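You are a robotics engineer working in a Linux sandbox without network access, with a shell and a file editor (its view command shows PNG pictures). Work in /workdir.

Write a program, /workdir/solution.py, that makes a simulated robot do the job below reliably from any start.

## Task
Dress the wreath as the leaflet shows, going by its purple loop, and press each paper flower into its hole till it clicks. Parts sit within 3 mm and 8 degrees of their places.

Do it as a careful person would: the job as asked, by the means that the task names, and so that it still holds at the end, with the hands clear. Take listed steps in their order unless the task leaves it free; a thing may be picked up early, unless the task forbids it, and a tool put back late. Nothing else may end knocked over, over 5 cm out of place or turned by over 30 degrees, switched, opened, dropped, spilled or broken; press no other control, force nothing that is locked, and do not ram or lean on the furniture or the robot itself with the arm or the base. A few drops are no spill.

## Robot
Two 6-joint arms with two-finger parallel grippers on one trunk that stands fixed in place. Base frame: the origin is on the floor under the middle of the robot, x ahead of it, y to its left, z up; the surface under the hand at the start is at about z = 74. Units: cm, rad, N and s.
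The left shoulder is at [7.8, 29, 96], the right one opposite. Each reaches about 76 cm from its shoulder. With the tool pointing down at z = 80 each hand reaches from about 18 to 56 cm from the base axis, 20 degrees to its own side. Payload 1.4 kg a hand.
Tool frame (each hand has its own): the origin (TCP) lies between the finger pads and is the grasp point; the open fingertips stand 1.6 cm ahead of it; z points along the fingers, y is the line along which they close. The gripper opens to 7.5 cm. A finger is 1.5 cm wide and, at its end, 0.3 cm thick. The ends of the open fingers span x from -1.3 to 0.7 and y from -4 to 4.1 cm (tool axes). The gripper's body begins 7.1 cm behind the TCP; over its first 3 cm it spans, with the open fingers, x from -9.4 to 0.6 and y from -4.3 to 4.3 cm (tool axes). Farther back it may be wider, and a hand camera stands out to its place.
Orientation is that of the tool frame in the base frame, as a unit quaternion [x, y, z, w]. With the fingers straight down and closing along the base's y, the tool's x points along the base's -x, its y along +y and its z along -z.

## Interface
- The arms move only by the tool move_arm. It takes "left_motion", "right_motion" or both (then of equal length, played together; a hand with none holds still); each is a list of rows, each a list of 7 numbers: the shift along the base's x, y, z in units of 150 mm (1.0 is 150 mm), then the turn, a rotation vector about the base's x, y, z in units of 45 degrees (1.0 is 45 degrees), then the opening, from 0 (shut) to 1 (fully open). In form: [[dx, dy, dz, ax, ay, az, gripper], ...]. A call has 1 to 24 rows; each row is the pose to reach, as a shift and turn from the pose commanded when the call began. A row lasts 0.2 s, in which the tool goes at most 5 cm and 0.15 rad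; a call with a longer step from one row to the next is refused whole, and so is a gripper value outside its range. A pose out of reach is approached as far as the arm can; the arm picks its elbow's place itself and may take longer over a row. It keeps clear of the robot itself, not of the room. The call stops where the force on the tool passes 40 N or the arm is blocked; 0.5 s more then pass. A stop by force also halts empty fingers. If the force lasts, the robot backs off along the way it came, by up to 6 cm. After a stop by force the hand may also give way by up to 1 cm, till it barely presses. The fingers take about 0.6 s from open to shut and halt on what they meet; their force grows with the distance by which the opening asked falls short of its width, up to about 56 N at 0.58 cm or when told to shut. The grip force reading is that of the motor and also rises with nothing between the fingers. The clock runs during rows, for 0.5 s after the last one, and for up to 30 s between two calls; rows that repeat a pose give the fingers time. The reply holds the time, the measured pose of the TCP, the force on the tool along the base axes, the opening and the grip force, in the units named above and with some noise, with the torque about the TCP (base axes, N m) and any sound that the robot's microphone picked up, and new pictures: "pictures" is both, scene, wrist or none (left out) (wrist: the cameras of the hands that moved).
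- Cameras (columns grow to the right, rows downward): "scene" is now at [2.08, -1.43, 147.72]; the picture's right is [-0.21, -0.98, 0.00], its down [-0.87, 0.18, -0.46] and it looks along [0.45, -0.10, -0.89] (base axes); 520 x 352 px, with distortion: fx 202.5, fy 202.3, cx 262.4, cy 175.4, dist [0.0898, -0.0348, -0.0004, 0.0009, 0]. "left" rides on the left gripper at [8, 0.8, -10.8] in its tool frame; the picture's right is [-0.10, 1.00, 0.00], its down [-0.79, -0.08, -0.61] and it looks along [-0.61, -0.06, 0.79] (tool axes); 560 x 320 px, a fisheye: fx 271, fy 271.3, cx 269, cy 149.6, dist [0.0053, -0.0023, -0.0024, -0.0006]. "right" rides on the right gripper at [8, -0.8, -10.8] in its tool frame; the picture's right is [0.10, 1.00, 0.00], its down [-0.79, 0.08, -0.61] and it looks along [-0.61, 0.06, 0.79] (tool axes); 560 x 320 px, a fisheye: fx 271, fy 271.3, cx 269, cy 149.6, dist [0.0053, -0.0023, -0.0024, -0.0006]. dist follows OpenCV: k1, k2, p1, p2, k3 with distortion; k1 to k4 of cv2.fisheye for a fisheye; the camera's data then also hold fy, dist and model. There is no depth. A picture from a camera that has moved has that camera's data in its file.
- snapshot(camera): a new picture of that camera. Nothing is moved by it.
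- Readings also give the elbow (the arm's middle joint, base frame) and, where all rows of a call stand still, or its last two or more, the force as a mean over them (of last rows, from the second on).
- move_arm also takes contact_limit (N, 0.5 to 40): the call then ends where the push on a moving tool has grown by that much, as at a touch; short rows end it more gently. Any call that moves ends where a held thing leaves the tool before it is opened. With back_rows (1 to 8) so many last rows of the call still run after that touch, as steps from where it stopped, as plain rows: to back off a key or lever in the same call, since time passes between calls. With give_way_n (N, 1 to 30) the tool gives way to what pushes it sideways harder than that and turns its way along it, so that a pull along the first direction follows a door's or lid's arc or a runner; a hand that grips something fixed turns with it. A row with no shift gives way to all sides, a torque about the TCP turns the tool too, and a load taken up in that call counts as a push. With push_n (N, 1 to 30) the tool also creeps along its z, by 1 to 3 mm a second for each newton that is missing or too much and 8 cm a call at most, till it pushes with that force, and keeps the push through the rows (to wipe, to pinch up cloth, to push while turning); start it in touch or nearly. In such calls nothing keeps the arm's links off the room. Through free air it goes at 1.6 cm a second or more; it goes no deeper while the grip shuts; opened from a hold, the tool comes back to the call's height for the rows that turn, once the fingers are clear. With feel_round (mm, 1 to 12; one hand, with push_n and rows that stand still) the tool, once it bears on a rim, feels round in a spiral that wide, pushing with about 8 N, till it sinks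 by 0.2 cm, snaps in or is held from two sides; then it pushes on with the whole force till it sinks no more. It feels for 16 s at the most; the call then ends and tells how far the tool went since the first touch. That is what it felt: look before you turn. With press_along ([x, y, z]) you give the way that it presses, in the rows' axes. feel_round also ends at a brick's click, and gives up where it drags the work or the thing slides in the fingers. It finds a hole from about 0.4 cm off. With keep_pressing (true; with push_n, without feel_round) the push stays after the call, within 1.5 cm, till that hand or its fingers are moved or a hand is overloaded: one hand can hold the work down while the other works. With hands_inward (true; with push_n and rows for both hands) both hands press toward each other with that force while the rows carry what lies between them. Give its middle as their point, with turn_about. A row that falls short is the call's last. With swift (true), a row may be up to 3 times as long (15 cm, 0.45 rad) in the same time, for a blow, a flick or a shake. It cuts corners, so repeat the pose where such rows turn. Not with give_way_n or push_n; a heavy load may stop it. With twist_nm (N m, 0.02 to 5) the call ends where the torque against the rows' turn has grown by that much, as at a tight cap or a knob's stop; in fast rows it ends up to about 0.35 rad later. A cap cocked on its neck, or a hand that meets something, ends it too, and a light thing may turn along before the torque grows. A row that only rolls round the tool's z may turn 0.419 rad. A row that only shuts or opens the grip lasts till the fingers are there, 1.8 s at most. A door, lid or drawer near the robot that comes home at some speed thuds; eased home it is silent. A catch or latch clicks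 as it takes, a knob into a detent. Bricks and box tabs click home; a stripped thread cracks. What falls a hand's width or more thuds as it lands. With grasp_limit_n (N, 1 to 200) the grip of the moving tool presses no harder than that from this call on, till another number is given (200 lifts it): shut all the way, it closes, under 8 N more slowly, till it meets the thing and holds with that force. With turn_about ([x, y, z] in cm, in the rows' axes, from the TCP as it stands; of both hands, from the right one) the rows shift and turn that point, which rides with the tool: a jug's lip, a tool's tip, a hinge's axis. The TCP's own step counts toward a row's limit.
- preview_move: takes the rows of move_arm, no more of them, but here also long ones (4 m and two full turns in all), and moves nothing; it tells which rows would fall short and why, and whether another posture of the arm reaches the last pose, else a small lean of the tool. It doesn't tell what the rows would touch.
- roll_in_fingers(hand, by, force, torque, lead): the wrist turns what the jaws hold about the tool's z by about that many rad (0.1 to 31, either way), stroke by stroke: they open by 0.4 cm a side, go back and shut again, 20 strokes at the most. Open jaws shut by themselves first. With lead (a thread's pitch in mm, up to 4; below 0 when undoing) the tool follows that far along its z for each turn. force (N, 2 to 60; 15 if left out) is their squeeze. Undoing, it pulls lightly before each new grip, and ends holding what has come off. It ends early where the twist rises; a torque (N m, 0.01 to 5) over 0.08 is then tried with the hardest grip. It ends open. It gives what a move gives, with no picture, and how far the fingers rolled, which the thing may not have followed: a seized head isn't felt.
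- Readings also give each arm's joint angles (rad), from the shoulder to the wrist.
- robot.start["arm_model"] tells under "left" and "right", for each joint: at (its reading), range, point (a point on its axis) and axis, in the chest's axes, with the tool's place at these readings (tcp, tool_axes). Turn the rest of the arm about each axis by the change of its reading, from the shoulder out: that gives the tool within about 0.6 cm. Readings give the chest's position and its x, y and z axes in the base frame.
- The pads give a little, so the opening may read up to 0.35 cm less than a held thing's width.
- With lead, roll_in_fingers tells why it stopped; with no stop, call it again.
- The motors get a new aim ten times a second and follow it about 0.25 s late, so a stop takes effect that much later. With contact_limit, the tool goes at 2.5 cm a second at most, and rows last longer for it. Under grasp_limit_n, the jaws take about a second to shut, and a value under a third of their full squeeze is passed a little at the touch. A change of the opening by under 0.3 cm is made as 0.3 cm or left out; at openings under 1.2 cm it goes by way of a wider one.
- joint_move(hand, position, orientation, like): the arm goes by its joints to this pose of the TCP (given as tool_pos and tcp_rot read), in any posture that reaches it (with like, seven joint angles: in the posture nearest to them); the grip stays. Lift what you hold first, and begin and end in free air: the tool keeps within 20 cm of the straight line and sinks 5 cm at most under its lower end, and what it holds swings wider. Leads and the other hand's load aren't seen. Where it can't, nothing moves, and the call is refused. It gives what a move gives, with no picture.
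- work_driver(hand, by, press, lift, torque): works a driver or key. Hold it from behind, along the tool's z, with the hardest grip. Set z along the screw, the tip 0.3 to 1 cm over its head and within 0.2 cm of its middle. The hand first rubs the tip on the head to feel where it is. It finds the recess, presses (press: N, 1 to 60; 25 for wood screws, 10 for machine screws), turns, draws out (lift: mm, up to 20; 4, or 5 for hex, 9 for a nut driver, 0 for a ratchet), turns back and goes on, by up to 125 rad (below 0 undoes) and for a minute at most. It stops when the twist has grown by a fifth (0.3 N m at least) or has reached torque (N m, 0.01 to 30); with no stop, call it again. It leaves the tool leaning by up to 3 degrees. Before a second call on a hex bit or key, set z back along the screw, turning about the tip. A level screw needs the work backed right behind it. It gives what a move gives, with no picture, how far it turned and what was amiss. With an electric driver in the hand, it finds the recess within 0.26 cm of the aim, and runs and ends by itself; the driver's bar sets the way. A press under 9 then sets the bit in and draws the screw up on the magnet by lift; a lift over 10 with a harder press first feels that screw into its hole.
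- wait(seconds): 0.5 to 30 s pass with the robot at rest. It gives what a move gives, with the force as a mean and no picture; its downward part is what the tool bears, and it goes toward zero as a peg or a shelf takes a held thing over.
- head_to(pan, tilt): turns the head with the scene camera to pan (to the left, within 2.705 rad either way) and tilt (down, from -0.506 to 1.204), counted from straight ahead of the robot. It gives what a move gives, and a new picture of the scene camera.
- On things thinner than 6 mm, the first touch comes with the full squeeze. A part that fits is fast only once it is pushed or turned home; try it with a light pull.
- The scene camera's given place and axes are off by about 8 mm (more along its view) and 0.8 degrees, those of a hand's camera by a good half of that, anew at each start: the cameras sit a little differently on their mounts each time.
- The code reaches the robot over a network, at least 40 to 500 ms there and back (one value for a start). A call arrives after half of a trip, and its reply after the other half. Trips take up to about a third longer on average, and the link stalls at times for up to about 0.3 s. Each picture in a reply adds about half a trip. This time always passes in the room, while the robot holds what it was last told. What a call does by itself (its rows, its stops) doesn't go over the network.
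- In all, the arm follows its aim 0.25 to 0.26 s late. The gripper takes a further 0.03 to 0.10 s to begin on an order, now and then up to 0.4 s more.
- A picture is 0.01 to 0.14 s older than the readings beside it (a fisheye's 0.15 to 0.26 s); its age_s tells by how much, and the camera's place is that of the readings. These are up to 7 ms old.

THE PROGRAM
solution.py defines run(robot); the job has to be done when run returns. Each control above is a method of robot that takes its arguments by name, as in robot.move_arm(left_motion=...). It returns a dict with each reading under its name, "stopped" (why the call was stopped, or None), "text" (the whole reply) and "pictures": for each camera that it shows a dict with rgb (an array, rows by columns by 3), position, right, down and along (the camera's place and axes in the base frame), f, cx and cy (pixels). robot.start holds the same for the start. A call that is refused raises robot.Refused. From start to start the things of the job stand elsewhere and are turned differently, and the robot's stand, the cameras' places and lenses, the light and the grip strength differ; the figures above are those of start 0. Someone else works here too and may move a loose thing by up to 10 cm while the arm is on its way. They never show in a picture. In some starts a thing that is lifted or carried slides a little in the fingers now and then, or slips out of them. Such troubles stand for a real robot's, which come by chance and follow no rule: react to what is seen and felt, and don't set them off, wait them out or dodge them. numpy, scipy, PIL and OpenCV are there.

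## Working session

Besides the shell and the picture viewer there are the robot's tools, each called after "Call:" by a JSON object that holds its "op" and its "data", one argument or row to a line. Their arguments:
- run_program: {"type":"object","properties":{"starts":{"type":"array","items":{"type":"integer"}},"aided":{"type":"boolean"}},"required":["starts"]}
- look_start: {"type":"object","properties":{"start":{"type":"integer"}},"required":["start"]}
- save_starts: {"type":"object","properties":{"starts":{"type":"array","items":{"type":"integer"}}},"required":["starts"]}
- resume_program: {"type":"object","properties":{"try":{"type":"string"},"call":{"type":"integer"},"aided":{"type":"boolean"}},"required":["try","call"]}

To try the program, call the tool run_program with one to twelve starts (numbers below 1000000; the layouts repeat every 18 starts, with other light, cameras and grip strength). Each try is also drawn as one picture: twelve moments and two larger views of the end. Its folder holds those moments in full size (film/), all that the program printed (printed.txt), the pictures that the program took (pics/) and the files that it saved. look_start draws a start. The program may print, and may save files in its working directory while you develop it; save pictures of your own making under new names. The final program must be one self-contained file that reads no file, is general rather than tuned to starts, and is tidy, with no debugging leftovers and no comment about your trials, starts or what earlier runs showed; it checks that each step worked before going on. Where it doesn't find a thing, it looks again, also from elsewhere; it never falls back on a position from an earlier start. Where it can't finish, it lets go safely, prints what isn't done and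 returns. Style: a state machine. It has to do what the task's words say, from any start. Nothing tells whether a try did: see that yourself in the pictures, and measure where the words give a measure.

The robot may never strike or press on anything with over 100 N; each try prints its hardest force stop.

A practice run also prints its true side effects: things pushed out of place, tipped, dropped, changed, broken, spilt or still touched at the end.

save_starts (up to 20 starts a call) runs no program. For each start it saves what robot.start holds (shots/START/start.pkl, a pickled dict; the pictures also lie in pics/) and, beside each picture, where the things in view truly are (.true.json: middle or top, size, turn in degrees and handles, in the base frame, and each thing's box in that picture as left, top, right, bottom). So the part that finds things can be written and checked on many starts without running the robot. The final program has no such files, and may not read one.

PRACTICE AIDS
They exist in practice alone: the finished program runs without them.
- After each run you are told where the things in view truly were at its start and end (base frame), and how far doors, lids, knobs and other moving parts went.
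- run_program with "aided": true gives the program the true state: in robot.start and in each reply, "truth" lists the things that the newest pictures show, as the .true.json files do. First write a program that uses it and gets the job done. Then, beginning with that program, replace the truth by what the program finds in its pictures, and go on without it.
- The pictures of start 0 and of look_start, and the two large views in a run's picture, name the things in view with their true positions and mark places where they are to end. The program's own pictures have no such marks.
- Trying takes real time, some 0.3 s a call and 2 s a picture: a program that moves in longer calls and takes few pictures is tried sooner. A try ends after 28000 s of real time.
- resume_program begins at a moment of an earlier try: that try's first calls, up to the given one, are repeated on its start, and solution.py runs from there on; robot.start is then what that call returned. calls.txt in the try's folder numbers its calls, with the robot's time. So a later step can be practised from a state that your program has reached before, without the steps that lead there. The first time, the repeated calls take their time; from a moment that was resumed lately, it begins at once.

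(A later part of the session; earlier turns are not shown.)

View /workdir/v/a.png

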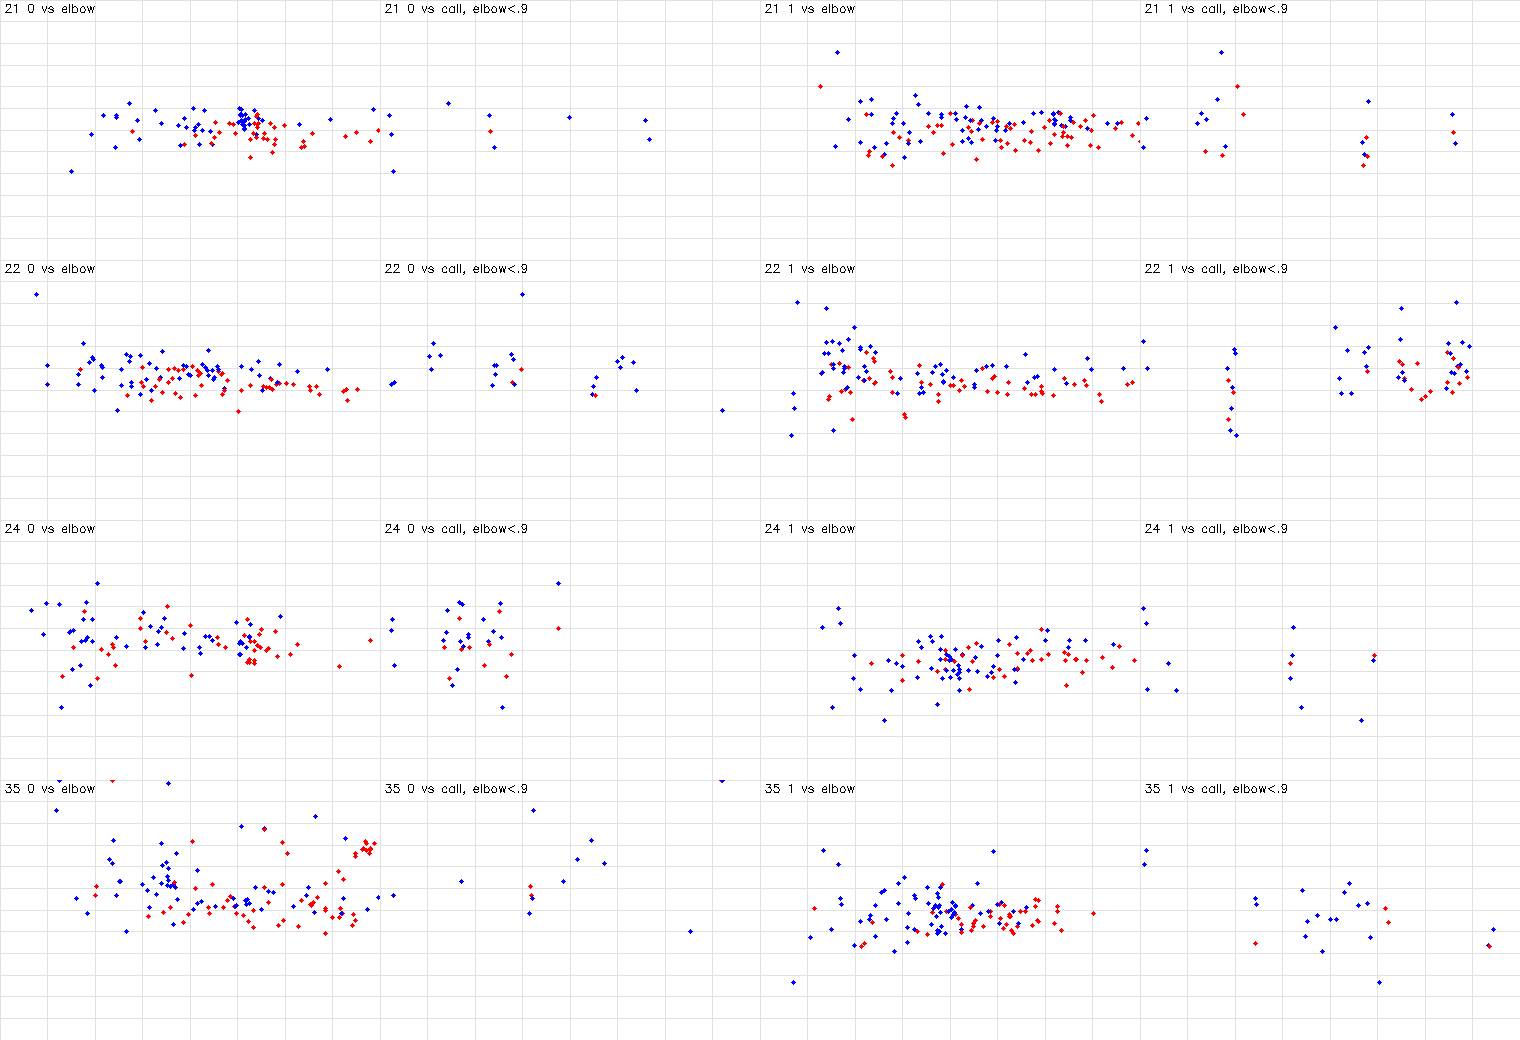

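```bash
cd /workdir; wc -l src/p*.py; cat src/p1_geometry.py src/p2_camera.py src/p3_arm.py
```

```text
  201 src/p1_geometry.py
  125 src/p2_camera.py
  202 src/p3_arm.py
   91 src/p4_wreath.py
  123 src/p5_flowers.py
  162 src/p6_survey.py
  236 src/p7_world.py
  239 src/p8_plan.py
  415 src/p9_job.py
 1794 total
import functools
import itertools
import re
from collections import namedtuple
from dataclasses import dataclass

import numpy as np
import cv2
from scipy.optimize import least_squares
from scipy.spatial.transform import Rotation

SIDES = ("left", "right")
UP = np.array([0.0, 0.0, 1.0])
RANDOM = np.random.default_rng(0)

# Sizes of the work, in cm.
TABLE_Z = 74.0
PLATE_TOP = 87.3
RING_TOP = TABLE_Z + 1.9
RING_RADIUS = 10.8
HOLES = 15
EYELET_WIDTH = 1.3
PEG = 1.4
BOARD_TOP = TABLE_Z + 2.2
BOARD_HALF = np.array([13.5, 6.0])
BOARD_PITCH = 7.5

# Profiles are rows of height over the peg's tip and radius.
PEG_PROFILE = np.array([[0, 0.12], [0.15, 0.21], [0.35, 0.27], [1.0, 0.27]])
COLLAR_PROFILE = np.array([[1.47, 0.59], [1.75, 0.6]])
CALYX_PROFILE = np.array([[PEG, 0.45], [2.4, 0.93]])

# A kind of flower: its bloom as seen, the height and width of the bloom's widest ring, its whole height,
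# and the tilts at which it lies on its peg and on its side.
Kind = namedtuple("Kind", "bloom waist width height lying sideways")
ROSE = Kind(np.array([[2.24, 0.94], [3.33, 1.72], [3.92, 1.75], [4.53, 0.72]]), 3.6, 3.8, 4.7, 1.1, 1.76)
KINDS = {"red": ROSE, "white": ROSE,
         "pink": Kind(np.array([[2.53, 1.32], [3.03, 2.08], [3.88, 2.28], [4.9, 0.95]]), 3.5, 4.7, 5.0, 0.98, 1.9),
         "blue": Kind(np.array([[2.48, 1.49], [3.46, 2.17], [4.3, 2.04], [5.1, 1.03]]), 3.6, 4.5, 5.2, 0.98, 1.9),
         "yellow": Kind(np.array([[2.32, 1.57], [2.5, 1.72], [3.35, 1.46], [4.15, 0.76]]), 2.7, 3.8, 4.4, 0.91, 1.99)}

# Colours as their shares of red and blue, once the table's wood has been brought to WOOD.
WOOD = np.array([153.0, 125.0, 86.0])
TINTS = {"pink": (0.45, 0.33), "blue": (0.22, 0.45), "yellow": (0.50, 0.08), "red": (0.63, 0.20),
         "white": (0.335, 0.325), "purple": (0.33, 0.44), "green": (0.31, 0.21),
         "wood": (0.425, 0.235), "shade": (0.49, 0.18)}

FINGERTIPS = np.array([[0.3, -3.9, 1.65], [0.3, 3.9, 1.65]])  # in the tool frame, fully open


# ---------------------------------------------------------------- geometry

def rot(axis, angle):
    """Rotation matrices about a coordinate axis (0, 1 or 2)."""
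    angle = np.asarray(angle, float)
    i, j = (axis + 1) % 3, (axis + 2) % 3
    R = np.zeros(angle.shape + (3, 3))
    R[..., axis, axis] = 1
    R[..., i, i] = R[..., j, j] = np.cos(angle)
    R[..., j, i] = np.sin(angle)
    R[..., i, j] = -np.sin(angle)
    return R


def turn(vector):
    return Rotation.from_rotvec(vector).as_matrix()


def apply(R, v):
    return (R @ np.asarray(v, float)[..., None])[..., 0]


def norm(v):
    return np.linalg.norm(v, axis=-1)


def unit(v):
    return v / np.maximum(norm(v), 1e-9)[..., None]


def wrap(angle):
    return (angle + np.pi) % (2 * np.pi) - np.pi


def bearing(v):
    return np.arctan2(v[..., 1], v[..., 0])


def grid(*axes):
    return [a.ravel() for a in np.meshgrid(*axes, indexing="ij")]


def lifted(xy, z):
    return np.concatenate([xy, np.broadcast_to(np.asarray(z, float)[..., None], xy.shape[:-1] + (1,))], -1)


def placed(pose, xy):
    """Points of a flat thing, for poses given as x, y and yaw."""
    return pose[..., None, :2] + xy @ rot(2, -pose[..., 2])[..., :2, :2]


def circle(radii, count):
    radius, angle = grid(radii, np.arange(count) * 2 * np.pi / count)
    return np.c_[radius * np.cos(angle), radius * np.sin(angle)]


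def search(cost, low, high, count=1500):
    """The cheapest parameters between two bounds, and their cost. The cost takes a row for each candidate."""
    low, high = np.array(low, float), np.array(high, float)
    x = RANDOM.uniform(low, high, (count, len(low)))
    for spread, kept in ((0.08, 30), (0.04, 15), (0.015, 8), (0.005, 4), (0.002, 2)):
        best = x[np.argsort(cost(x))[:kept]]
        x = np.repeat(best, 40, 0)
        x = np.vstack([best, np.clip(x + spread * (high - low) * RANDOM.normal(size=x.shape), low, high)])
    costs = cost(x)
    return x[costs.argmin()], costs.min()


def stance(heading, lean):
    """Tool axes with a level closing line. The fingers lean toward the heading; the camera trails."""
    return rot(2, heading) @ rot(1, np.pi - np.asarray(lean))


def hand_parts(opening):
    """Corners of the two fingers and of the palm, in the tool frame."""
    finger = np.array([[0.8, 0, 1.7], [0.8, 0.3, 1.7], [-0.5, 0, 1.7], [-0.5, 0.3, 1.7], [0.8, 1.7, -4], [0.8, 1.9, -7],
                       [0.8, 0, -7], [-7, 0, -5.5], [-7, 1.7, -5.5]]) + [0, opening / 2, 0]
    return [finger, finger * [1, -1, 1], np.stack(grid([-9.4, 0.8], [-5.5, 0, 5.5], [-11, -6.1]), -1)]


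class Chain:
    """Closed-form kinematics of one arm, for arrays of poses.

    The six angles are: heading, shoulder, elbow and wrist pitch, wrist swing, roll."""

    USED = [0, 1, 3, 4, 5, 6]

    def __init__(self, start, side):
        model = start["arm_model"][side]
        chest, axes = np.array(start["chest position"]), np.array(start["chest axes"]).T
        point = np.array(model["point"])[self.USED] @ axes.T + chest
        axis = np.array(model["axis"])[self.USED] @ axes.T
        R = Rotation.from_matrix(axes @ np.array(model["tool_axes"]).T).as_matrix()
        wrist = point[5] + axis[5] * ((point[4] - point[5]) @ axis[5])
        self.base = np.r_[point[0, :2], point[1, 2]]
        self.offset = norm(point[1] - self.base)
        self.tool = R.T @ (axes @ np.array(model["tcp"]) + chest - wrist)
        heading = bearing(wrist - self.base)
        plane = rot(2, heading)
        links = np.diff(np.vstack([point[1:4], wrist]), axis=0) @ plane
        self.lengths = np.hypot(links[:, 0], links[:, 2])
        upper, fore, _ = np.arctan2(links[:, 0], links[:, 2])
        pitch, swing, roll = self._wrist_angles(plane.T @ R)
        at = np.array([heading, upper, fore - upper, pitch - fore, swing, roll])
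        own_axes = np.array([UP] + [plane[:, 1]] * 3 + [(plane @ rot(1, pitch))[:, 0], R[:, 2]])
        self.sign = np.sign((own_axes * axis).sum(1))
        self.zero = at - self.sign * np.array(model["at"])[self.USED]
        self.limits = np.sort(np.array(model["range"])[self.USED] * self.sign[:, None] + self.zero[:, None])
        self.limits[2, 0] = 0.15  # a straight elbow is singular

    @staticmethod
    def _wrist_angles(M):
        return (np.arctan2(M[..., 0, 2], M[..., 2, 2]) % (2 * np.pi),
                -np.arcsin(np.clip(M[..., 1, 2], -1, 1)), np.arctan2(M[..., 1, 0], M[..., 1, 1]))

    def angles(self, readings):
        return np.array(readings)[self.USED] * self.sign + self.zero

    def joints(self, a):
        """Places of the elbow, the wrist's pitch joint and the wrist's centre."""
        pitch = np.cumsum(a[..., 1:4], -1)
        r = self.offset + np.cumsum(self.lengths * np.sin(pitch), -1)
        z = np.cumsum(self.lengths * np.cos(pitch), -1)
        return self.base + np.stack([r * np.cos(a[..., :1]), r * np.sin(a[..., :1]), z], -1)

    def forward(self, a):
        R = rot(2, a[..., 0]) @ rot(1, a[..., 1:4].sum(-1)) @ rot(0, a[..., 4]) @ rot(2, a[..., 5])
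        return self.joints(a)[..., 2, :] + R @ self.tool, R

    def inverse(self, p, R):
        w = p - R @ self.tool - self.base
        heading = bearing(w)
        pitch, swing, roll = self._wrist_angles(rot(2, -heading) @ R)
        l1, l2, l3 = self.lengths
        r = norm(w[..., :2]) - self.offset - l3 * np.sin(pitch)
        z = w[..., 2] - l3 * np.cos(pitch)
        elbow = np.arccos(np.clip((r * r + z * z - l1 * l1 - l2 * l2) / (2 * l1 * l2), -1, 1))
        upper = np.arctan2(r, z) - np.arctan2(l2 * np.sin(elbow), l1 + l2 * np.cos(elbow))
        return np.stack([heading, upper, elbow, pitch - upper - elbow, swing, roll], -1)

    def room(self, a):
        """Angle left to the nearest joint limit; negative out of reach."""
        return np.minimum(a - self.limits[:, 0], self.limits[:, 1] - a).min(-1)

    def load(self, a):
        """Rough gravity torques (N m) on the joints."""
        s = np.sin(np.cumsum(a[..., 1:4], -1))
        wrist = 1.1 * s[..., 2] + 0.5 * s[..., 2] * np.cos(a[..., 4])
        elbow = wrist + 4.8 * s[..., 1]
        none = np.zeros_like(wrist)
        return np.stack([none, elbow + 8.1 * s[..., 0], elbow, wrist, none, none], -1)


# ---------------------------------------------------------------- pictures

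def balance(rgb):
    """Scale the channels so that the table's wood has one colour in every picture."""
    sample = rgb[::3, ::3].reshape(-1, 3) + 0.5
    red, blue = sample[:, 0] / sample[:, 1], sample[:, 2] / sample[:, 1]
    wood = (red > 1.08) & (red < 1.6) & (blue > 0.48) & (blue < 0.8) & (sample[:, 1] > 40)
    if wood.sum() < 200:
        return rgb.astype(np.float32)
    seen = np.array([np.median(red[wood]), 1, np.median(blue[wood])]) * np.median(sample[wood, 1])
    return (rgb * WOOD / seen).astype(np.float32)


def tints(rgb):
    """How much each pixel belongs to each named colour."""
    rgb = cv2.GaussianBlur(rgb, (0, 0), 0.6)
    total = rgb.sum(-1) + 15
    chroma = (rgb[..., ::2] + 5) / total[..., None]
    off = chroma[..., None, :] - np.array(list(TINTS.values()), np.float32)
    far = (off * off).sum(-1) + off.sum(-1) ** 2
    share = np.exp((far.min(-1, keepdims=True) - far) / 0.004)
    shares = dict(zip(TINTS, np.moveaxis(share / share.sum(-1, keepdims=True), -1, 0)))
    dark = np.clip((290 - total) / 80, 0, 1)
    straw = np.clip((0.21 - chroma[..., 1]) / 0.025, 0, 1) * np.clip((0.46 - chroma[..., 0]) / 0.02, 0, 1) * (1 - dark)
    wood = shares["wood"] + shares.pop("shade")
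    shares.update(white=shares["white"] * np.clip((total - 130) / 120, 0, 1), calyx=shares["green"] * dark,
                  yellow=shares["yellow"] + straw * wood, wood=(1 - straw) * wood)
    return shares


def sample(image, pixels):
    flat = pixels.reshape(-1, pixels.shape[-2], 2).astype(np.float32)
    return cv2.remap(image, flat, None, cv2.INTER_LINEAR).reshape(pixels.shape[:-1] + image.shape[2:])


class View:
    """A picture with its lens and the best known pose of its camera."""

    def __init__(self, picture, arm=None):
        self.rgb = balance(picture["rgb"])
        self.focal = np.array([picture["f"], picture["fy"]])
        self.centre = np.array([picture["cx"], picture["cy"]])
        self.dist = np.array(picture["dist"])
        self.fisheye = picture["model"] == "fisheye"
        self.position = np.array(picture["position"], float)
        self.axes = np.array([picture["right"], picture["down"], picture["along"]], float).T
        self.arm = arm
        if arm:
            self.angles, self.heading, self.opening = arm.angles, arm.heading.copy(), arm.opening
            self.place()

    def place(self):
        self.position, self.axes = self.arm.camera(self.angles, self.heading)

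    def tints(self):
        return tints(self.rgb)

    def clear(self):
        """1 where the picture shows the room, 0 where the camera's own hand may be."""
        mask = np.ones(self.rgb.shape[:2], np.float32)
        if self.arm:
            place, axes = self.arm.camera_mount()
            for part in hand_parts(self.opening):
                hull = cv2.convexHull(self.pixels((part - place) @ axes).astype(np.int32))
                cv2.fillConvexPoly(mask, hull, 0)
        return cv2.erode(mask, np.ones((7, 7)))

    def _distort(self, xy):
        r2, k = (xy * xy).sum(-1, keepdims=True), self.dist
        if self.fisheye:
            return xy * (1 + r2 * (k[0] + r2 * (k[1] + r2 * (k[2] + r2 * k[3]))))
        return xy * (1 + r2 * (k[0] + r2 * k[1])) + 2 * xy * (xy @ k[[3, 2]])[..., None] + r2 * k[[3, 2]]

    def pixels(self, v):
        """Pixels of points given in the camera's axes."""
        if self.fisheye:
            r = np.maximum(norm(v[..., :2]), 1e-9)
            xy = v[..., :2] * (np.minimum(np.arctan2(r, v[..., 2]), 1.6) / r)[..., None]
        else:
            xy = np.clip(v[..., :2] / np.maximum(v[..., 2:], 1e-3), -1.5, 1.5)
        return self._distort(xy) * self.focal + self.centre

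    def project(self, points):
        return self.pixels((points - self.position) @ self.axes)

    def rays(self, pixels):
        """Unit rays through pixels, in the base frame."""
        seen = (np.asarray(pixels, float) - self.centre) / self.focal
        xy = seen.copy()
        for _ in range(8):
            xy += seen - self._distort(xy)
        r = norm(xy)[..., None]
        v = np.concatenate([xy * np.sinc(r / np.pi), np.cos(r)] if self.fisheye else [xy, np.ones_like(r)], -1)
        return unit(v) @ self.axes.T

    def on_level(self, pixels, z):
        d = self.rays(pixels)
        return self.position + d * (z - self.position[2]) / np.minimum(d[..., 2:], -0.02)

    def inside(self, pixels, margin=0):
        size = np.array(self.rgb.shape[1::-1])
        return ((pixels >= margin) & (pixels < size - 1 - margin)).all(-1)


def find_eyelets(view):
    """Pixels of the round brass islands in the wreath's green."""
    zoom = 3
    r, g, b = cv2.split(cv2.resize(cv2.GaussianBlur(view.rgb, (0, 0), 0.5), None, fx=zoom, fy=zoom, interpolation=cv2.INTER_CUBIC))
    green = (g - r > 0.05 * (g + r + 10)) & (g > 1.15 * b)
    count, labels, stats, centres = cv2.connectedComponentsWithStats((~green).astype(np.uint8), connectivity=4)
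    found = []
    for i in range(1, count):
        x, y, w, h, area = stats[i]
        if not 60 < area < 9000 or min(w, h) < 5 or min(x, y) == 0 or x + w == r.shape[1] or y + h == r.shape[0]:
            continue
        spread = np.sqrt(np.linalg.eigvalsh(np.cov(np.nonzero(labels[y:y + h, x:x + w] == i))))
        pixel = (centres[i] - 1) / zoom
        width = 4 * spread[1] / zoom / view.focal[0] * norm(view.on_level(pixel, RING_TOP) - view.position)
        if area > 0.95 * 4 * np.pi * spread.prod() and 0.75 < width / EYELET_WIDTH < 1.35:
            found.append(pixel)
    return np.array(found).reshape(-1, 2)


# ---------------------------------------------------------------- arms

class Arm:
    """One arm: calibrated kinematics, and motions that allow for the joints' friction."""

    SAG = np.radians([0, 0.04, 0.25, 0.4, 0, 0])  # per N m
    PLAY = np.radians([0.12, 0.03, 0, 0, 0.1, 0.09])
    # Spread of what calibration finds: joint zeros, camera shift, camera turn, elbow sag, shift of the whole arm.
    SPREAD = np.r_[0.01, 0.007, 0.012, 0.05, 0.04, 0.04, [0.5] * 3, [0.01] * 3, 0.0012, [2.0] * 3]
    STIFFNESS = np.array([80, 80, 80, 10, 10, 10.0])  # N m per rad
    FULL_OPENING = 7.5

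    def __init__(self, link, side):
        self.link, self.side = link, side
        self.chain = Chain(link.state, side)
        self.sense = 1 if side == "left" else -1
        self.errors = np.zeros(len(self.SPREAD))
        self.heading = np.zeros(6)  # the way in which each joint last moved
        self.landing = np.array([0, 0, 0, 0.017, 0.013, 0])  # how far short of their command the wrist joints stop
        self.failures = []  # angles at which something went wrong
        self.angles = self.command = self.chain.angles(self.reading("joint angles"))
        self.grip = min(1.0, self.opening / self.FULL_OPENING)
        p, R = self.chain.forward(self.angles)
        view = View(link.state["pictures"][side])
        self.mount = R.T @ (view.position - p), Rotation.from_matrix(R.T @ view.axes).as_matrix()

    def reading(self, name):
        return self.link.state[f"{self.side}_{name}"]

    @property
    def opening(self):
        return self.reading("opening")

    def update(self):
        angles = self.chain.angles(self.reading("joint angles"))
        self.heading += np.clip((angles - self.angles) / 0.003, -2, 2) * (np.abs(angles - self.angles) > 0.0015)
        self.heading, self.angles = np.clip(self.heading, -1, 1), angles

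    # True poses from read angles, and back.

    def _deviation(self, a, heading, errors):
        sag = self.SAG + np.array([0, 0, errors[12], 0, 0, 0])
        return errors[:6] + sag * (self.chain.load(a) - [0, 8, 5, 0, 0, 0]) - self.PLAY * heading

    def pose(self, a=None, heading=0.0, errors=None):
        if a is None:
            a, heading = self.angles, self.heading
        errors = self.errors if errors is None else errors
        p, R = self.chain.forward(a + self._deviation(a, heading, errors))
        return p + errors[13:], R

    def solve(self, p, R):
        a = self.chain.inverse(p - self.errors[13:], R)
        return a - self._deviation(a, 0.0, self.errors)

    def camera_mount(self, errors=None):
        errors = self.errors if errors is None else errors
        return self.mount[0] + errors[6:9], turn(errors[9:12]) @ self.mount[1]

    def camera(self, a, heading=0.0, errors=None):
        p, R = self.pose(a, heading, errors)
        place, axes = self.camera_mount(errors)
        return p + R @ place, R @ axes

    # Motions.

    def _lead(self, a, way):
        """How far the command has to be ahead of joints that move this way."""
        load = self.chain.load(a)[1]
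        friction = np.array([0.006, 0.005 + 0.0022 * abs(load), 0.017, 0.015, 0.014, 0.012])
        return friction * way - [0, 0.0007 * load - 0.003, 0.004, 0, 0, 0]

    def send(self, commands, rest=0, **options):
        """Play commanded joint angles as rows. False where the robot cut the motion short."""
        rows = [self.command]
        for a in commands:
            a = np.clip(a, self.chain.limits[:, 0] + 0.01, self.chain.limits[:, 1] - 0.01)
            p, R = self.chain.forward(np.linspace(rows[-1], a, 9))
            size = max(norm(np.diff(p, axis=0)).max() / 4.6,
                       Rotation.from_matrix(R[1:] @ R[:-1].transpose(0, 2, 1)).magnitude().max() / 0.14)
            rows.extend(np.linspace(rows[-1], a, max(1, int(np.ceil(8 * size))) + 1)[1:])
        rows = np.array(rows[1:] + rows[-1:] * rest)
        for part in np.array_split(rows, -(-len(rows) // 24)):
            p0, R0 = self.chain.forward(self.command)
            p, R = self.chain.forward(part)
            motion = np.c_[(p - p0) / 15, Rotation.from_matrix(R @ R0.T).as_rotvec() / (np.pi / 4),
                           np.full(len(p), self.grip)]
            reply = self.link.call("move_arm", **{f"{self.side}_motion": motion.tolist()}, **options)
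            self.command = part[-1]
            if reply["stopped"] or "out of reach" in reply["text"]:
                self.resume()
                return False
        return True

    def resume(self):
        """Give the robot an absolute pose, so that the commanded one is known again."""
        p, R = self.chain.forward(self.angles)
        self.command = self.angles
        self.link.call("joint_move", hand=self.side, position=p.tolist(), orientation=Rotation.from_matrix(R).as_quat().tolist())

    def follow(self, path, rest=0, **options):
        """Lead the joints through these angles, one row each."""
        path = np.vstack([self.angles, path])
        way, commands = np.zeros(6), []
        for i in range(1, len(path)):
            ahead = path[min(i + 2, len(path) - 1)] - path[max(0, min(i - 1, len(path) - 4))]
            way = np.where(np.abs(ahead) > 0.001, np.sign(ahead), way)
            if i == 1:
                commands.append(path[0] + self._lead(path[0], way))
            commands.append(path[i] + self._lead(path[i], way))
        return self.send(commands, rest, **options)

    def go(self, a, via=(), rest=0):
        """Through joint space, at full speed but for the last bit."""
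        last = a - (via[-1] if len(via) else self.angles)
        return self.follow([*via, a - last * min(0.3, 0.03 / max(np.abs(last).max(), 1e-6)), a], rest)

    def line(self, p, R=None, step=1.0, rest=0, **options):
        """Move the tool along a straight line, by this much a row."""
        p0, R0 = self.pose(self.angles)
        R = R0 if R is None else R
        swing = Rotation.from_matrix(R @ R0.T).as_rotvec()
        t = np.linspace(0, 1, 2 + int(max(norm(p - p0), 20 * norm(swing)) / step))[1:, None]
        path = self.solve(p0 + t * (p - p0), turn(t * swing) @ R0)
        return self.chain.room(path).min() > -0.05 and self.follow(path, rest, **options)

    def reach(self, p, R):
        """A line to a pose, made good where friction leaves the tool off it. Gives the distance left."""
        if self.line(p, R, step=0.7, rest=2):
            for extra in (0.2, 0.7):
                miss = p - self.pose()[0]
                if norm(miss) > 0.4:
                    self.line(p + extra * miss, R, rest=2)
            J = self.jacobian(np.zeros(3))[:, 3:5]
            change = np.linalg.pinv(J) @ (p - self.pose()[0])
            if 0.15 < norm(J @ change) < 1:
                self.follow([self.angles + np.r_[0, 0, 0, change, 0]], rest=2)
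        return norm(p - self.pose()[0])

    def jacobian(self, point, a=None):
        """How a point of the tool moves with each joint, in cm per rad."""
        a = self.angles if a is None else a
        p, R = self.pose(a[..., None, :] + 1e-4 * np.eye(7, 6))
        moved = p + R @ point
        return np.swapaxes(moved[..., :6, :] - moved[..., 6:, :], -1, -2) / 1e-4

    def land(self, change, tolerance, tries=7):
        """Turn the two wrist joints exactly. They stick, so each try backs off and comes in anew."""
        goal = self.angles + change - self.PLAY * (self.heading - 1)
        bias = self.landing
        for _ in range(tries):
            off = np.abs(goal - self.angles) > tolerance
            off[[0, 1, 2, 5]] = False
            if not off.any():
                break
            rest = self.angles + self._lead(self.angles, 0)
            aim = np.where(off, goal + bias, rest)
            self.send([aim - 0.05 * off, aim - 0.05 * off, aim - 0.02 * off, aim - 0.008 * off, aim], rest=1)
            bias += 0.4 * off * np.clip(goal - self.angles, -0.008, 0.008)
        return goal - self.angles

    def dip(self, angle, rest=0):
        """Turn the shoulder alone."""
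        way = np.sign(angle) * np.eye(6)[1]
        return self.send(self.angles + self._lead(self.angles, way) + np.outer(np.linspace(0, abs(angle), 5), way), rest)

    def pressing(self, a, point, force):
        """The command at which a point of the tool, which cannot move, pushes down with this force."""
        return a - force * self.jacobian(point, a)[..., 2, :] / 100 / self.STIFFNESS

    def press(self, point, forces, rest=0):
        return self.send([self.pressing(self.angles, point, force) for force in forces], rest)

    def set_grip(self, opening, rest=3, **options):
        self.grip = float(np.clip(opening / self.FULL_OPENING, 0, 1))
        return self.send([self.command], rest, **options)

    def look(self):
        return View(self.link.call("snapshot", camera=self.side)["pictures"][self.side], self)


class Link:
    """The robot's controls, with its latest readings and what it has heard."""

    def __init__(self, robot):
        self.robot, self.state = robot, robot.start
        self.clicks = 0
        self.arms = {side: Arm(self, side) for side in SIDES}

    def call(self, control, **arguments):
        try:
            reply = getattr(self.robot, control)(**arguments)
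        except self.robot.Refused as refusal:
            return {"stopped": f"refused: {refusal}"}
        if "clock" in reply:
            self.state = reply
            self.clicks += bool(re.search(r"heard:.*(snap|click)", reply["text"]))
            for arm in self.arms.values():
                arm.update()
        return reply
```

```bash
cd /workdir; cat src/p4_wreath.py src/p5_flowers.py
```

```text
# ---------------------------------------------------------------- wreath and calibration

PITCH = 2 * np.pi / HOLES


def hole_places(ring):
    """The holes, clockwise from the loop, of a ring given as x, y and the loop's bearing."""
    a = ring[2] - PITCH * (np.arange(HOLES) + 0.5)
    return np.c_[ring[0] + RING_RADIUS * np.cos(a), ring[1] + RING_RADIUS * np.sin(a), np.full(HOLES, RING_TOP)]


def number_eyelets(view, loop):
    """Pixels and numbers of the eyelets in a view of most of the ring, wherever that lies."""
    pixels = find_eyelets(view)
    if len(pixels) < 7:
        return None
    P = view.on_level(pixels, RING_TOP)[:, :2]
    trios = P[np.array(list(itertools.combinations(range(len(P)), 3)))]
    chords = trios[:, 1:] - trios[:, :1]
    centres = trios[:, 0] + apply(np.linalg.pinv(chords), (chords ** 2).sum(-1) / 2)
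    radii = norm(centres - trios[:, 0])
    misses = np.abs(norm(P - centres[:, None]) - radii[:, None])
    best = np.argmin(np.minimum(misses, 0.7).sum(1) + 99 * (np.abs(radii / RING_RADIUS - 1) > 0.2))
    near = misses[best] < 0.9
    pixels, steps = pixels[near], (loop - bearing(P[near] - centres[best])) / PITCH - 0.5
    phase = np.angle(np.exp(2j * np.pi * steps).sum()) / (2 * np.pi)
    numbers = np.round(steps - phase).astype(int) % HOLES
    ring = np.r_[centres[best], loop - phase * PITCH]
    while len(numbers) >= 7:
        holes = hole_places(ring)[numbers] - view.position
        fit = least_squares(lambda x: (view.pixels((holes - x[:3]) @ turn(x[3:]) @ view.axes) - pixels).ravel(),
                            np.zeros(6), loss="soft_l1", f_scale=0.5)
        errors = norm(fit.fun.reshape(-1, 2))
        if errors.max() < 0.8:
            return pixels, numbers, ring
        pixels, numbers = np.delete(pixels, errors.argmax(), 0), np.delete(numbers, errors.argmax())
    return None


def find_fingertips(views):
    """Pixels of the two open fingertips: what stays grey while the background changes."""
    arm, view, zoom = views[0].arm, views[0], 4
    place, axes = arm.mount
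    stack = np.array([v.rgb for v in views], np.float32)
    warmth = np.median((stack.max(-1) - stack[..., 2]) / (stack.max(-1) + 10), 0)
    tips = []
    for tip in FINGERTIPS:
        guess = view.pixels((tip - place) @ axes)
        back = unit(view.pixels((tip - [0, 0, 1.5] - place) @ axes) - guess)
        x, y = (guess - 36).astype(int)
        crop = cv2.resize(warmth[y:y + 90, x:x + 72], None, fx=zoom, fy=zoom, interpolation=cv2.INTER_CUBIC)
        _, labels, stats, _ = cv2.connectedComponentsWithStats((crop < np.percentile(crop, [5, 60]).mean()).astype(np.uint8))
        finger = (np.argwhere(labels == 1 + stats[1:, 4].argmax())[:, ::-1] - 1.5) / zoom + [x, y]
        depth = finger @ back
        end = np.sort(depth)[8]
        middle = finger[depth < end + 4].mean(0)
        tips.append(middle + back * (end - middle @ back))
    return np.array(tips)


def fit_arm(arm, sights, tips=None):
    """Fit an arm's errors to sights of the ring: (view, pixels, numbers, ring as first seen).

    The ring may have been moved once between two of them. Gives its last pose and the misfit in pixels."""
    count = len(arm.SPREAD)
    usual = arm.chain.inverse(np.array([32.0, 20.0 * arm.sense, 92.0]), stance(0.0, 0.0))

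    def misses(x, moved_at):
        errors, out = x[:count] * arm.SPREAD, []
        for i, (view, pixels, numbers, _) in enumerate(sights):
            position, axes = arm.camera(view.angles, view.heading, errors)
            ring = x[count:count + 3] + (x[count + 3:] if i < moved_at else 0)
            miss = view.pixels((hole_places(ring)[numbers] - position) @ axes) - pixels
            out.append((miss - 0.8 * miss.mean(0)).ravel() / 0.3)
        if tips is not None:
            place, axes = arm.camera_mount(errors)
            out.append((sights[0][0].pixels((FINGERTIPS - place) @ axes) - tips).ravel() / 1.5)
        out.append((arm.pose(usual, 0.0, errors)[0] - arm.chain.forward(usual)[0]) / 0.6)  # the readings' own claim
        return np.concatenate(out + [x[:count], x[count + 3:] * [0.1, 0.1, 10]])

    def fit(moved_at):
        start = np.r_[arm.errors / arm.SPREAD, sights[-1][3], 0, 0, 0]
        return least_squares(misses, start, args=(moved_at,), max_nfev=15)

    best = fit(0)
    if np.mean(best.fun ** 2) > 1.5:
        best = min([best] + [fit(i) for i in range(1, len(sights))], key=lambda f: f.cost + 30 * f.x[-3:].any())
    arm.errors = best.x[:count] * arm.SPREAD
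    return best.x[count:count + 3], np.sqrt(np.mean(best.fun ** 2))


# ---------------------------------------------------------------- flowers

def direction(tilt, azimuth):
    return np.stack([np.sin(tilt) * np.cos(azimuth), np.sin(tilt) * np.sin(azimuth), np.cos(tilt)], -1)


def lathe(profile, tip, axis, count=16):
    """Points on the circles of a profile, for one pose or an array of them."""
    side = unit(np.cross(axis, [0.8, 0.6, 0.1]))[..., None, :]
    height, angle = grid(np.arange(len(profile)), np.arange(count) * 2 * np.pi / count)
    spokes = np.cos(angle)[:, None] * side + np.sin(angle)[:, None] * np.cross(axis[..., None, :], side)
    return tip[..., None, :] + profile[height, :1] * axis[..., None, :] + profile[height, 1:] * spokes


class Glimpse:
    """The part of a view that shows one flower."""

    SPOTS = np.stack(grid(*[np.linspace(-3.2, 3.2, 33)] * 2), -1)  # cm, across the line of sight
    NORMALS = rot(2, np.arange(32) * np.pi / 16)[:, :2, 0].T

    def __init__(self, view, colour, guess, reaches=(3.2, 2.8, 2.6, 2.6, 2.6)):
        self.kind, self.eye = KINDS[colour], view.position
        self.range = norm(guess - self.eye)
        tint = view.tints[colour] * view.clear
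        for reach in reaches:
            self.ray = unit(guess - self.eye)
            self.across = np.linalg.svd(self.ray[None])[2][1:]
            pixels = view.project(guess + self.SPOTS @ self.across)
            bloom = sample(tint, pixels) ** 3 * (norm(self.SPOTS) < reach)
            guess = guess + bloom @ self.SPOTS @ self.across / (bloom.sum() + 0.1)
        self.clear = sample(view.clear, pixels)
        self.seen = np.array([sample(view.tints[name], pixels) for name in (colour, "calyx")]) * self.clear
        self.good = 30 < bloom.sum() < 500 and self.clear[norm(self.SPOTS) < 2].mean() > 0.8

    def cover(self, points, swell=0.0):
        """The silhouette of the points' convex hull, widened by the swell."""
        flat = self.range * ((points - self.eye) @ self.across.T) / ((points - self.eye) @ self.ray)[..., None]
        outside = (self.SPOTS @ self.NORMALS - (flat @ self.NORMALS).max(-2, keepdims=True)).max(-1)
        return 0.5 - 0.5 * np.tanh((outside - swell) / 0.2)

    def draw(self, waist, axis, swell=0.0):
        """Where bloom and calyx would show, for flowers in these poses."""
        tip = waist - self.kind.waist * axis
        bloom, calyx = self.cover(lathe(self.kind.bloom, tip, axis), swell), self.cover(lathe(CALYX_PROFILE, tip, axis))
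        below = 0.5 + 0.5 * np.tanh(axis @ self.ray / 0.1)[..., None]
        return np.stack([bloom * (1 - calyx * below), calyx * (1 - bloom * (1 - below))], -2) * self.clear


def fit_flower(glimpses, guess, oddness):
    """The waist and axis that explain the glimpses best, allowing for how odd a pose is.

    Also gives how far the last glimpse is off, and how much of the drawing shows in the worst one."""
    across = np.vstack([g.across for g in glimpses])
    sights = np.concatenate([g.across @ g.eye for g in glimpses])
    waist = np.linalg.solve(across.T @ across + 0.003 * np.eye(3), sights @ across + 0.003 * guess)
    slips = sights - across @ waist  # each view may be a little off
    seen = np.array([g.seen for g in glimpses])

    def draw(waist, axis, swell, slips):
        return np.stack([g.draw(waist + slip @ g.across, axis, swell) for g, slip in zip(glimpses, slips.reshape(-1, 2))], -3)

    def misses(x):
        return np.r_[(draw(x[:3], unit(x[3:6]), x[6], x[7:]) - seen).ravel(),
                     (x[:3] - guess) / 3, 10 * (norm(x[3:6]) - 1), x[6] / 0.3, x[7:] / 0.1]

    count = np.arange(150)
    axes = direction(np.arccos(1 - count / 74.5), 2.4 * count)
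    costs = ((draw(waist, axes, 0.0, slips) - seen) ** 2).sum((1, 2, 3))
    first = axes[costs.argmin()]
    second = axes[np.argmin(costs + 1e6 * (axes @ first > 0.8))]
    fits = [least_squares(misses, np.r_[waist, axis, 0, slips], max_nfev=12, ftol=1e-3) for axis in (first, second, UP)]
    x = min(fits, key=lambda fit: fit.cost + oddness(fit.x[:3], unit(fit.x[3:6]))).x
    drawn = draw(x[:3], unit(x[3:6]), x[6], x[7:])
    return x[:3], unit(x[3:6]), x[-2:] @ across[-2:], ((drawn * seen).sum((1, 2)) / (drawn ** 2).sum((1, 2))).min()


def outline(pixels, spacing=1.0):
    """Evenly spaced points round a convex hull, with their outward normals."""
    hull = cv2.convexHull(pixels.astype(np.float32))[:, 0]
    hull = np.vstack([hull, hull[:1]])
    run = np.r_[0, np.cumsum(norm(np.diff(hull, axis=0)))]
    at = np.arange(0, run[-1], spacing)
    points = np.c_[np.interp(at, run, hull[:, 0]), np.interp(at, run, hull[:, 1])]
    along = unit(np.roll(points, -1, 0) - np.roll(points, 1, 0))
    return points, along[:, ::-1] * [1, -1]


def landmarks(view, tip, axis):
    """Pixels of a peg's tip and of the point of its collar's rim that is nearest to the camera."""
    toward = view.position - tip
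    rim = tip + COLLAR_PROFILE[0] @ [axis, unit(toward - (toward @ axis) * axis)]
    return view.project(np.array([tip, rim]))


def locate_peg(view, tip, axis, reach=8):
    """The landmarks of a peg near where it is expected, from the edges of collar and peg, and their strength."""
    r, g, b = cv2.split(cv2.GaussianBlur(view.rgb, (0, 0), 0.6))
    image = np.dstack([np.sqrt(r + g + b) / 5, 10 * (g - r) / (g + r + 20), 6 * (g - b) / (g + b + 20)])
    end, rim = landmarks(view, tip, axis)
    up = unit(rim - end)

    def edges(profile):
        points, normals = outline(view.project(lathe(profile, tip, axis)))
        lower = normals @ up < 0.3
        return points[lower], normals[lower]

    def steps(points, normals):
        return sample(image, points + normals) - sample(image, points - normals)

    points, normals = edges(COLLAR_PROFILE)
    shifts = np.stack(grid(*[np.arange(-reach, reach + 0.1, 0.5)] * 2), -1)
    shift = shifts[np.argmax(np.tanh(steps(points + shifts[:, None], normals)[..., 0]).mean(1) - 0.002 * norm(shifts) ** 2)]
    points, normals = edges(PEG_PROFILE)
    share = np.clip((rim - points) @ up / (norm(rim - end) - 3), 0, 1)[:, None]
    across, swing, along = grid(np.arange(-1.5, 1.6, 0.5), np.arange(-3, 3.1, 0.25), np.arange(-7, 5.1, 0.25))
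    side = up[::-1] * [1, -1]
    moved = points + shift + (across[:, None, None] + swing[:, None, None] * share) * side + along[:, None, None] * share * up
    inside = sample(image, moved - 1.5 * normals)[..., 1:]  # a peg has one hue throughout
    strength = (np.tanh(norm(steps(moved, normals))) - 0.6 * np.tanh(norm(inside - inside.mean(1, keepdims=True)))).mean(1)
    best = np.argmax(strength - 0.01 * across ** 2 - 0.002 * swing ** 2 - 0.0005 * along ** 2)
    return np.array([end + (across[best] + swing[best]) * side + along[best] * up, rim]) + shift, strength[best]
```

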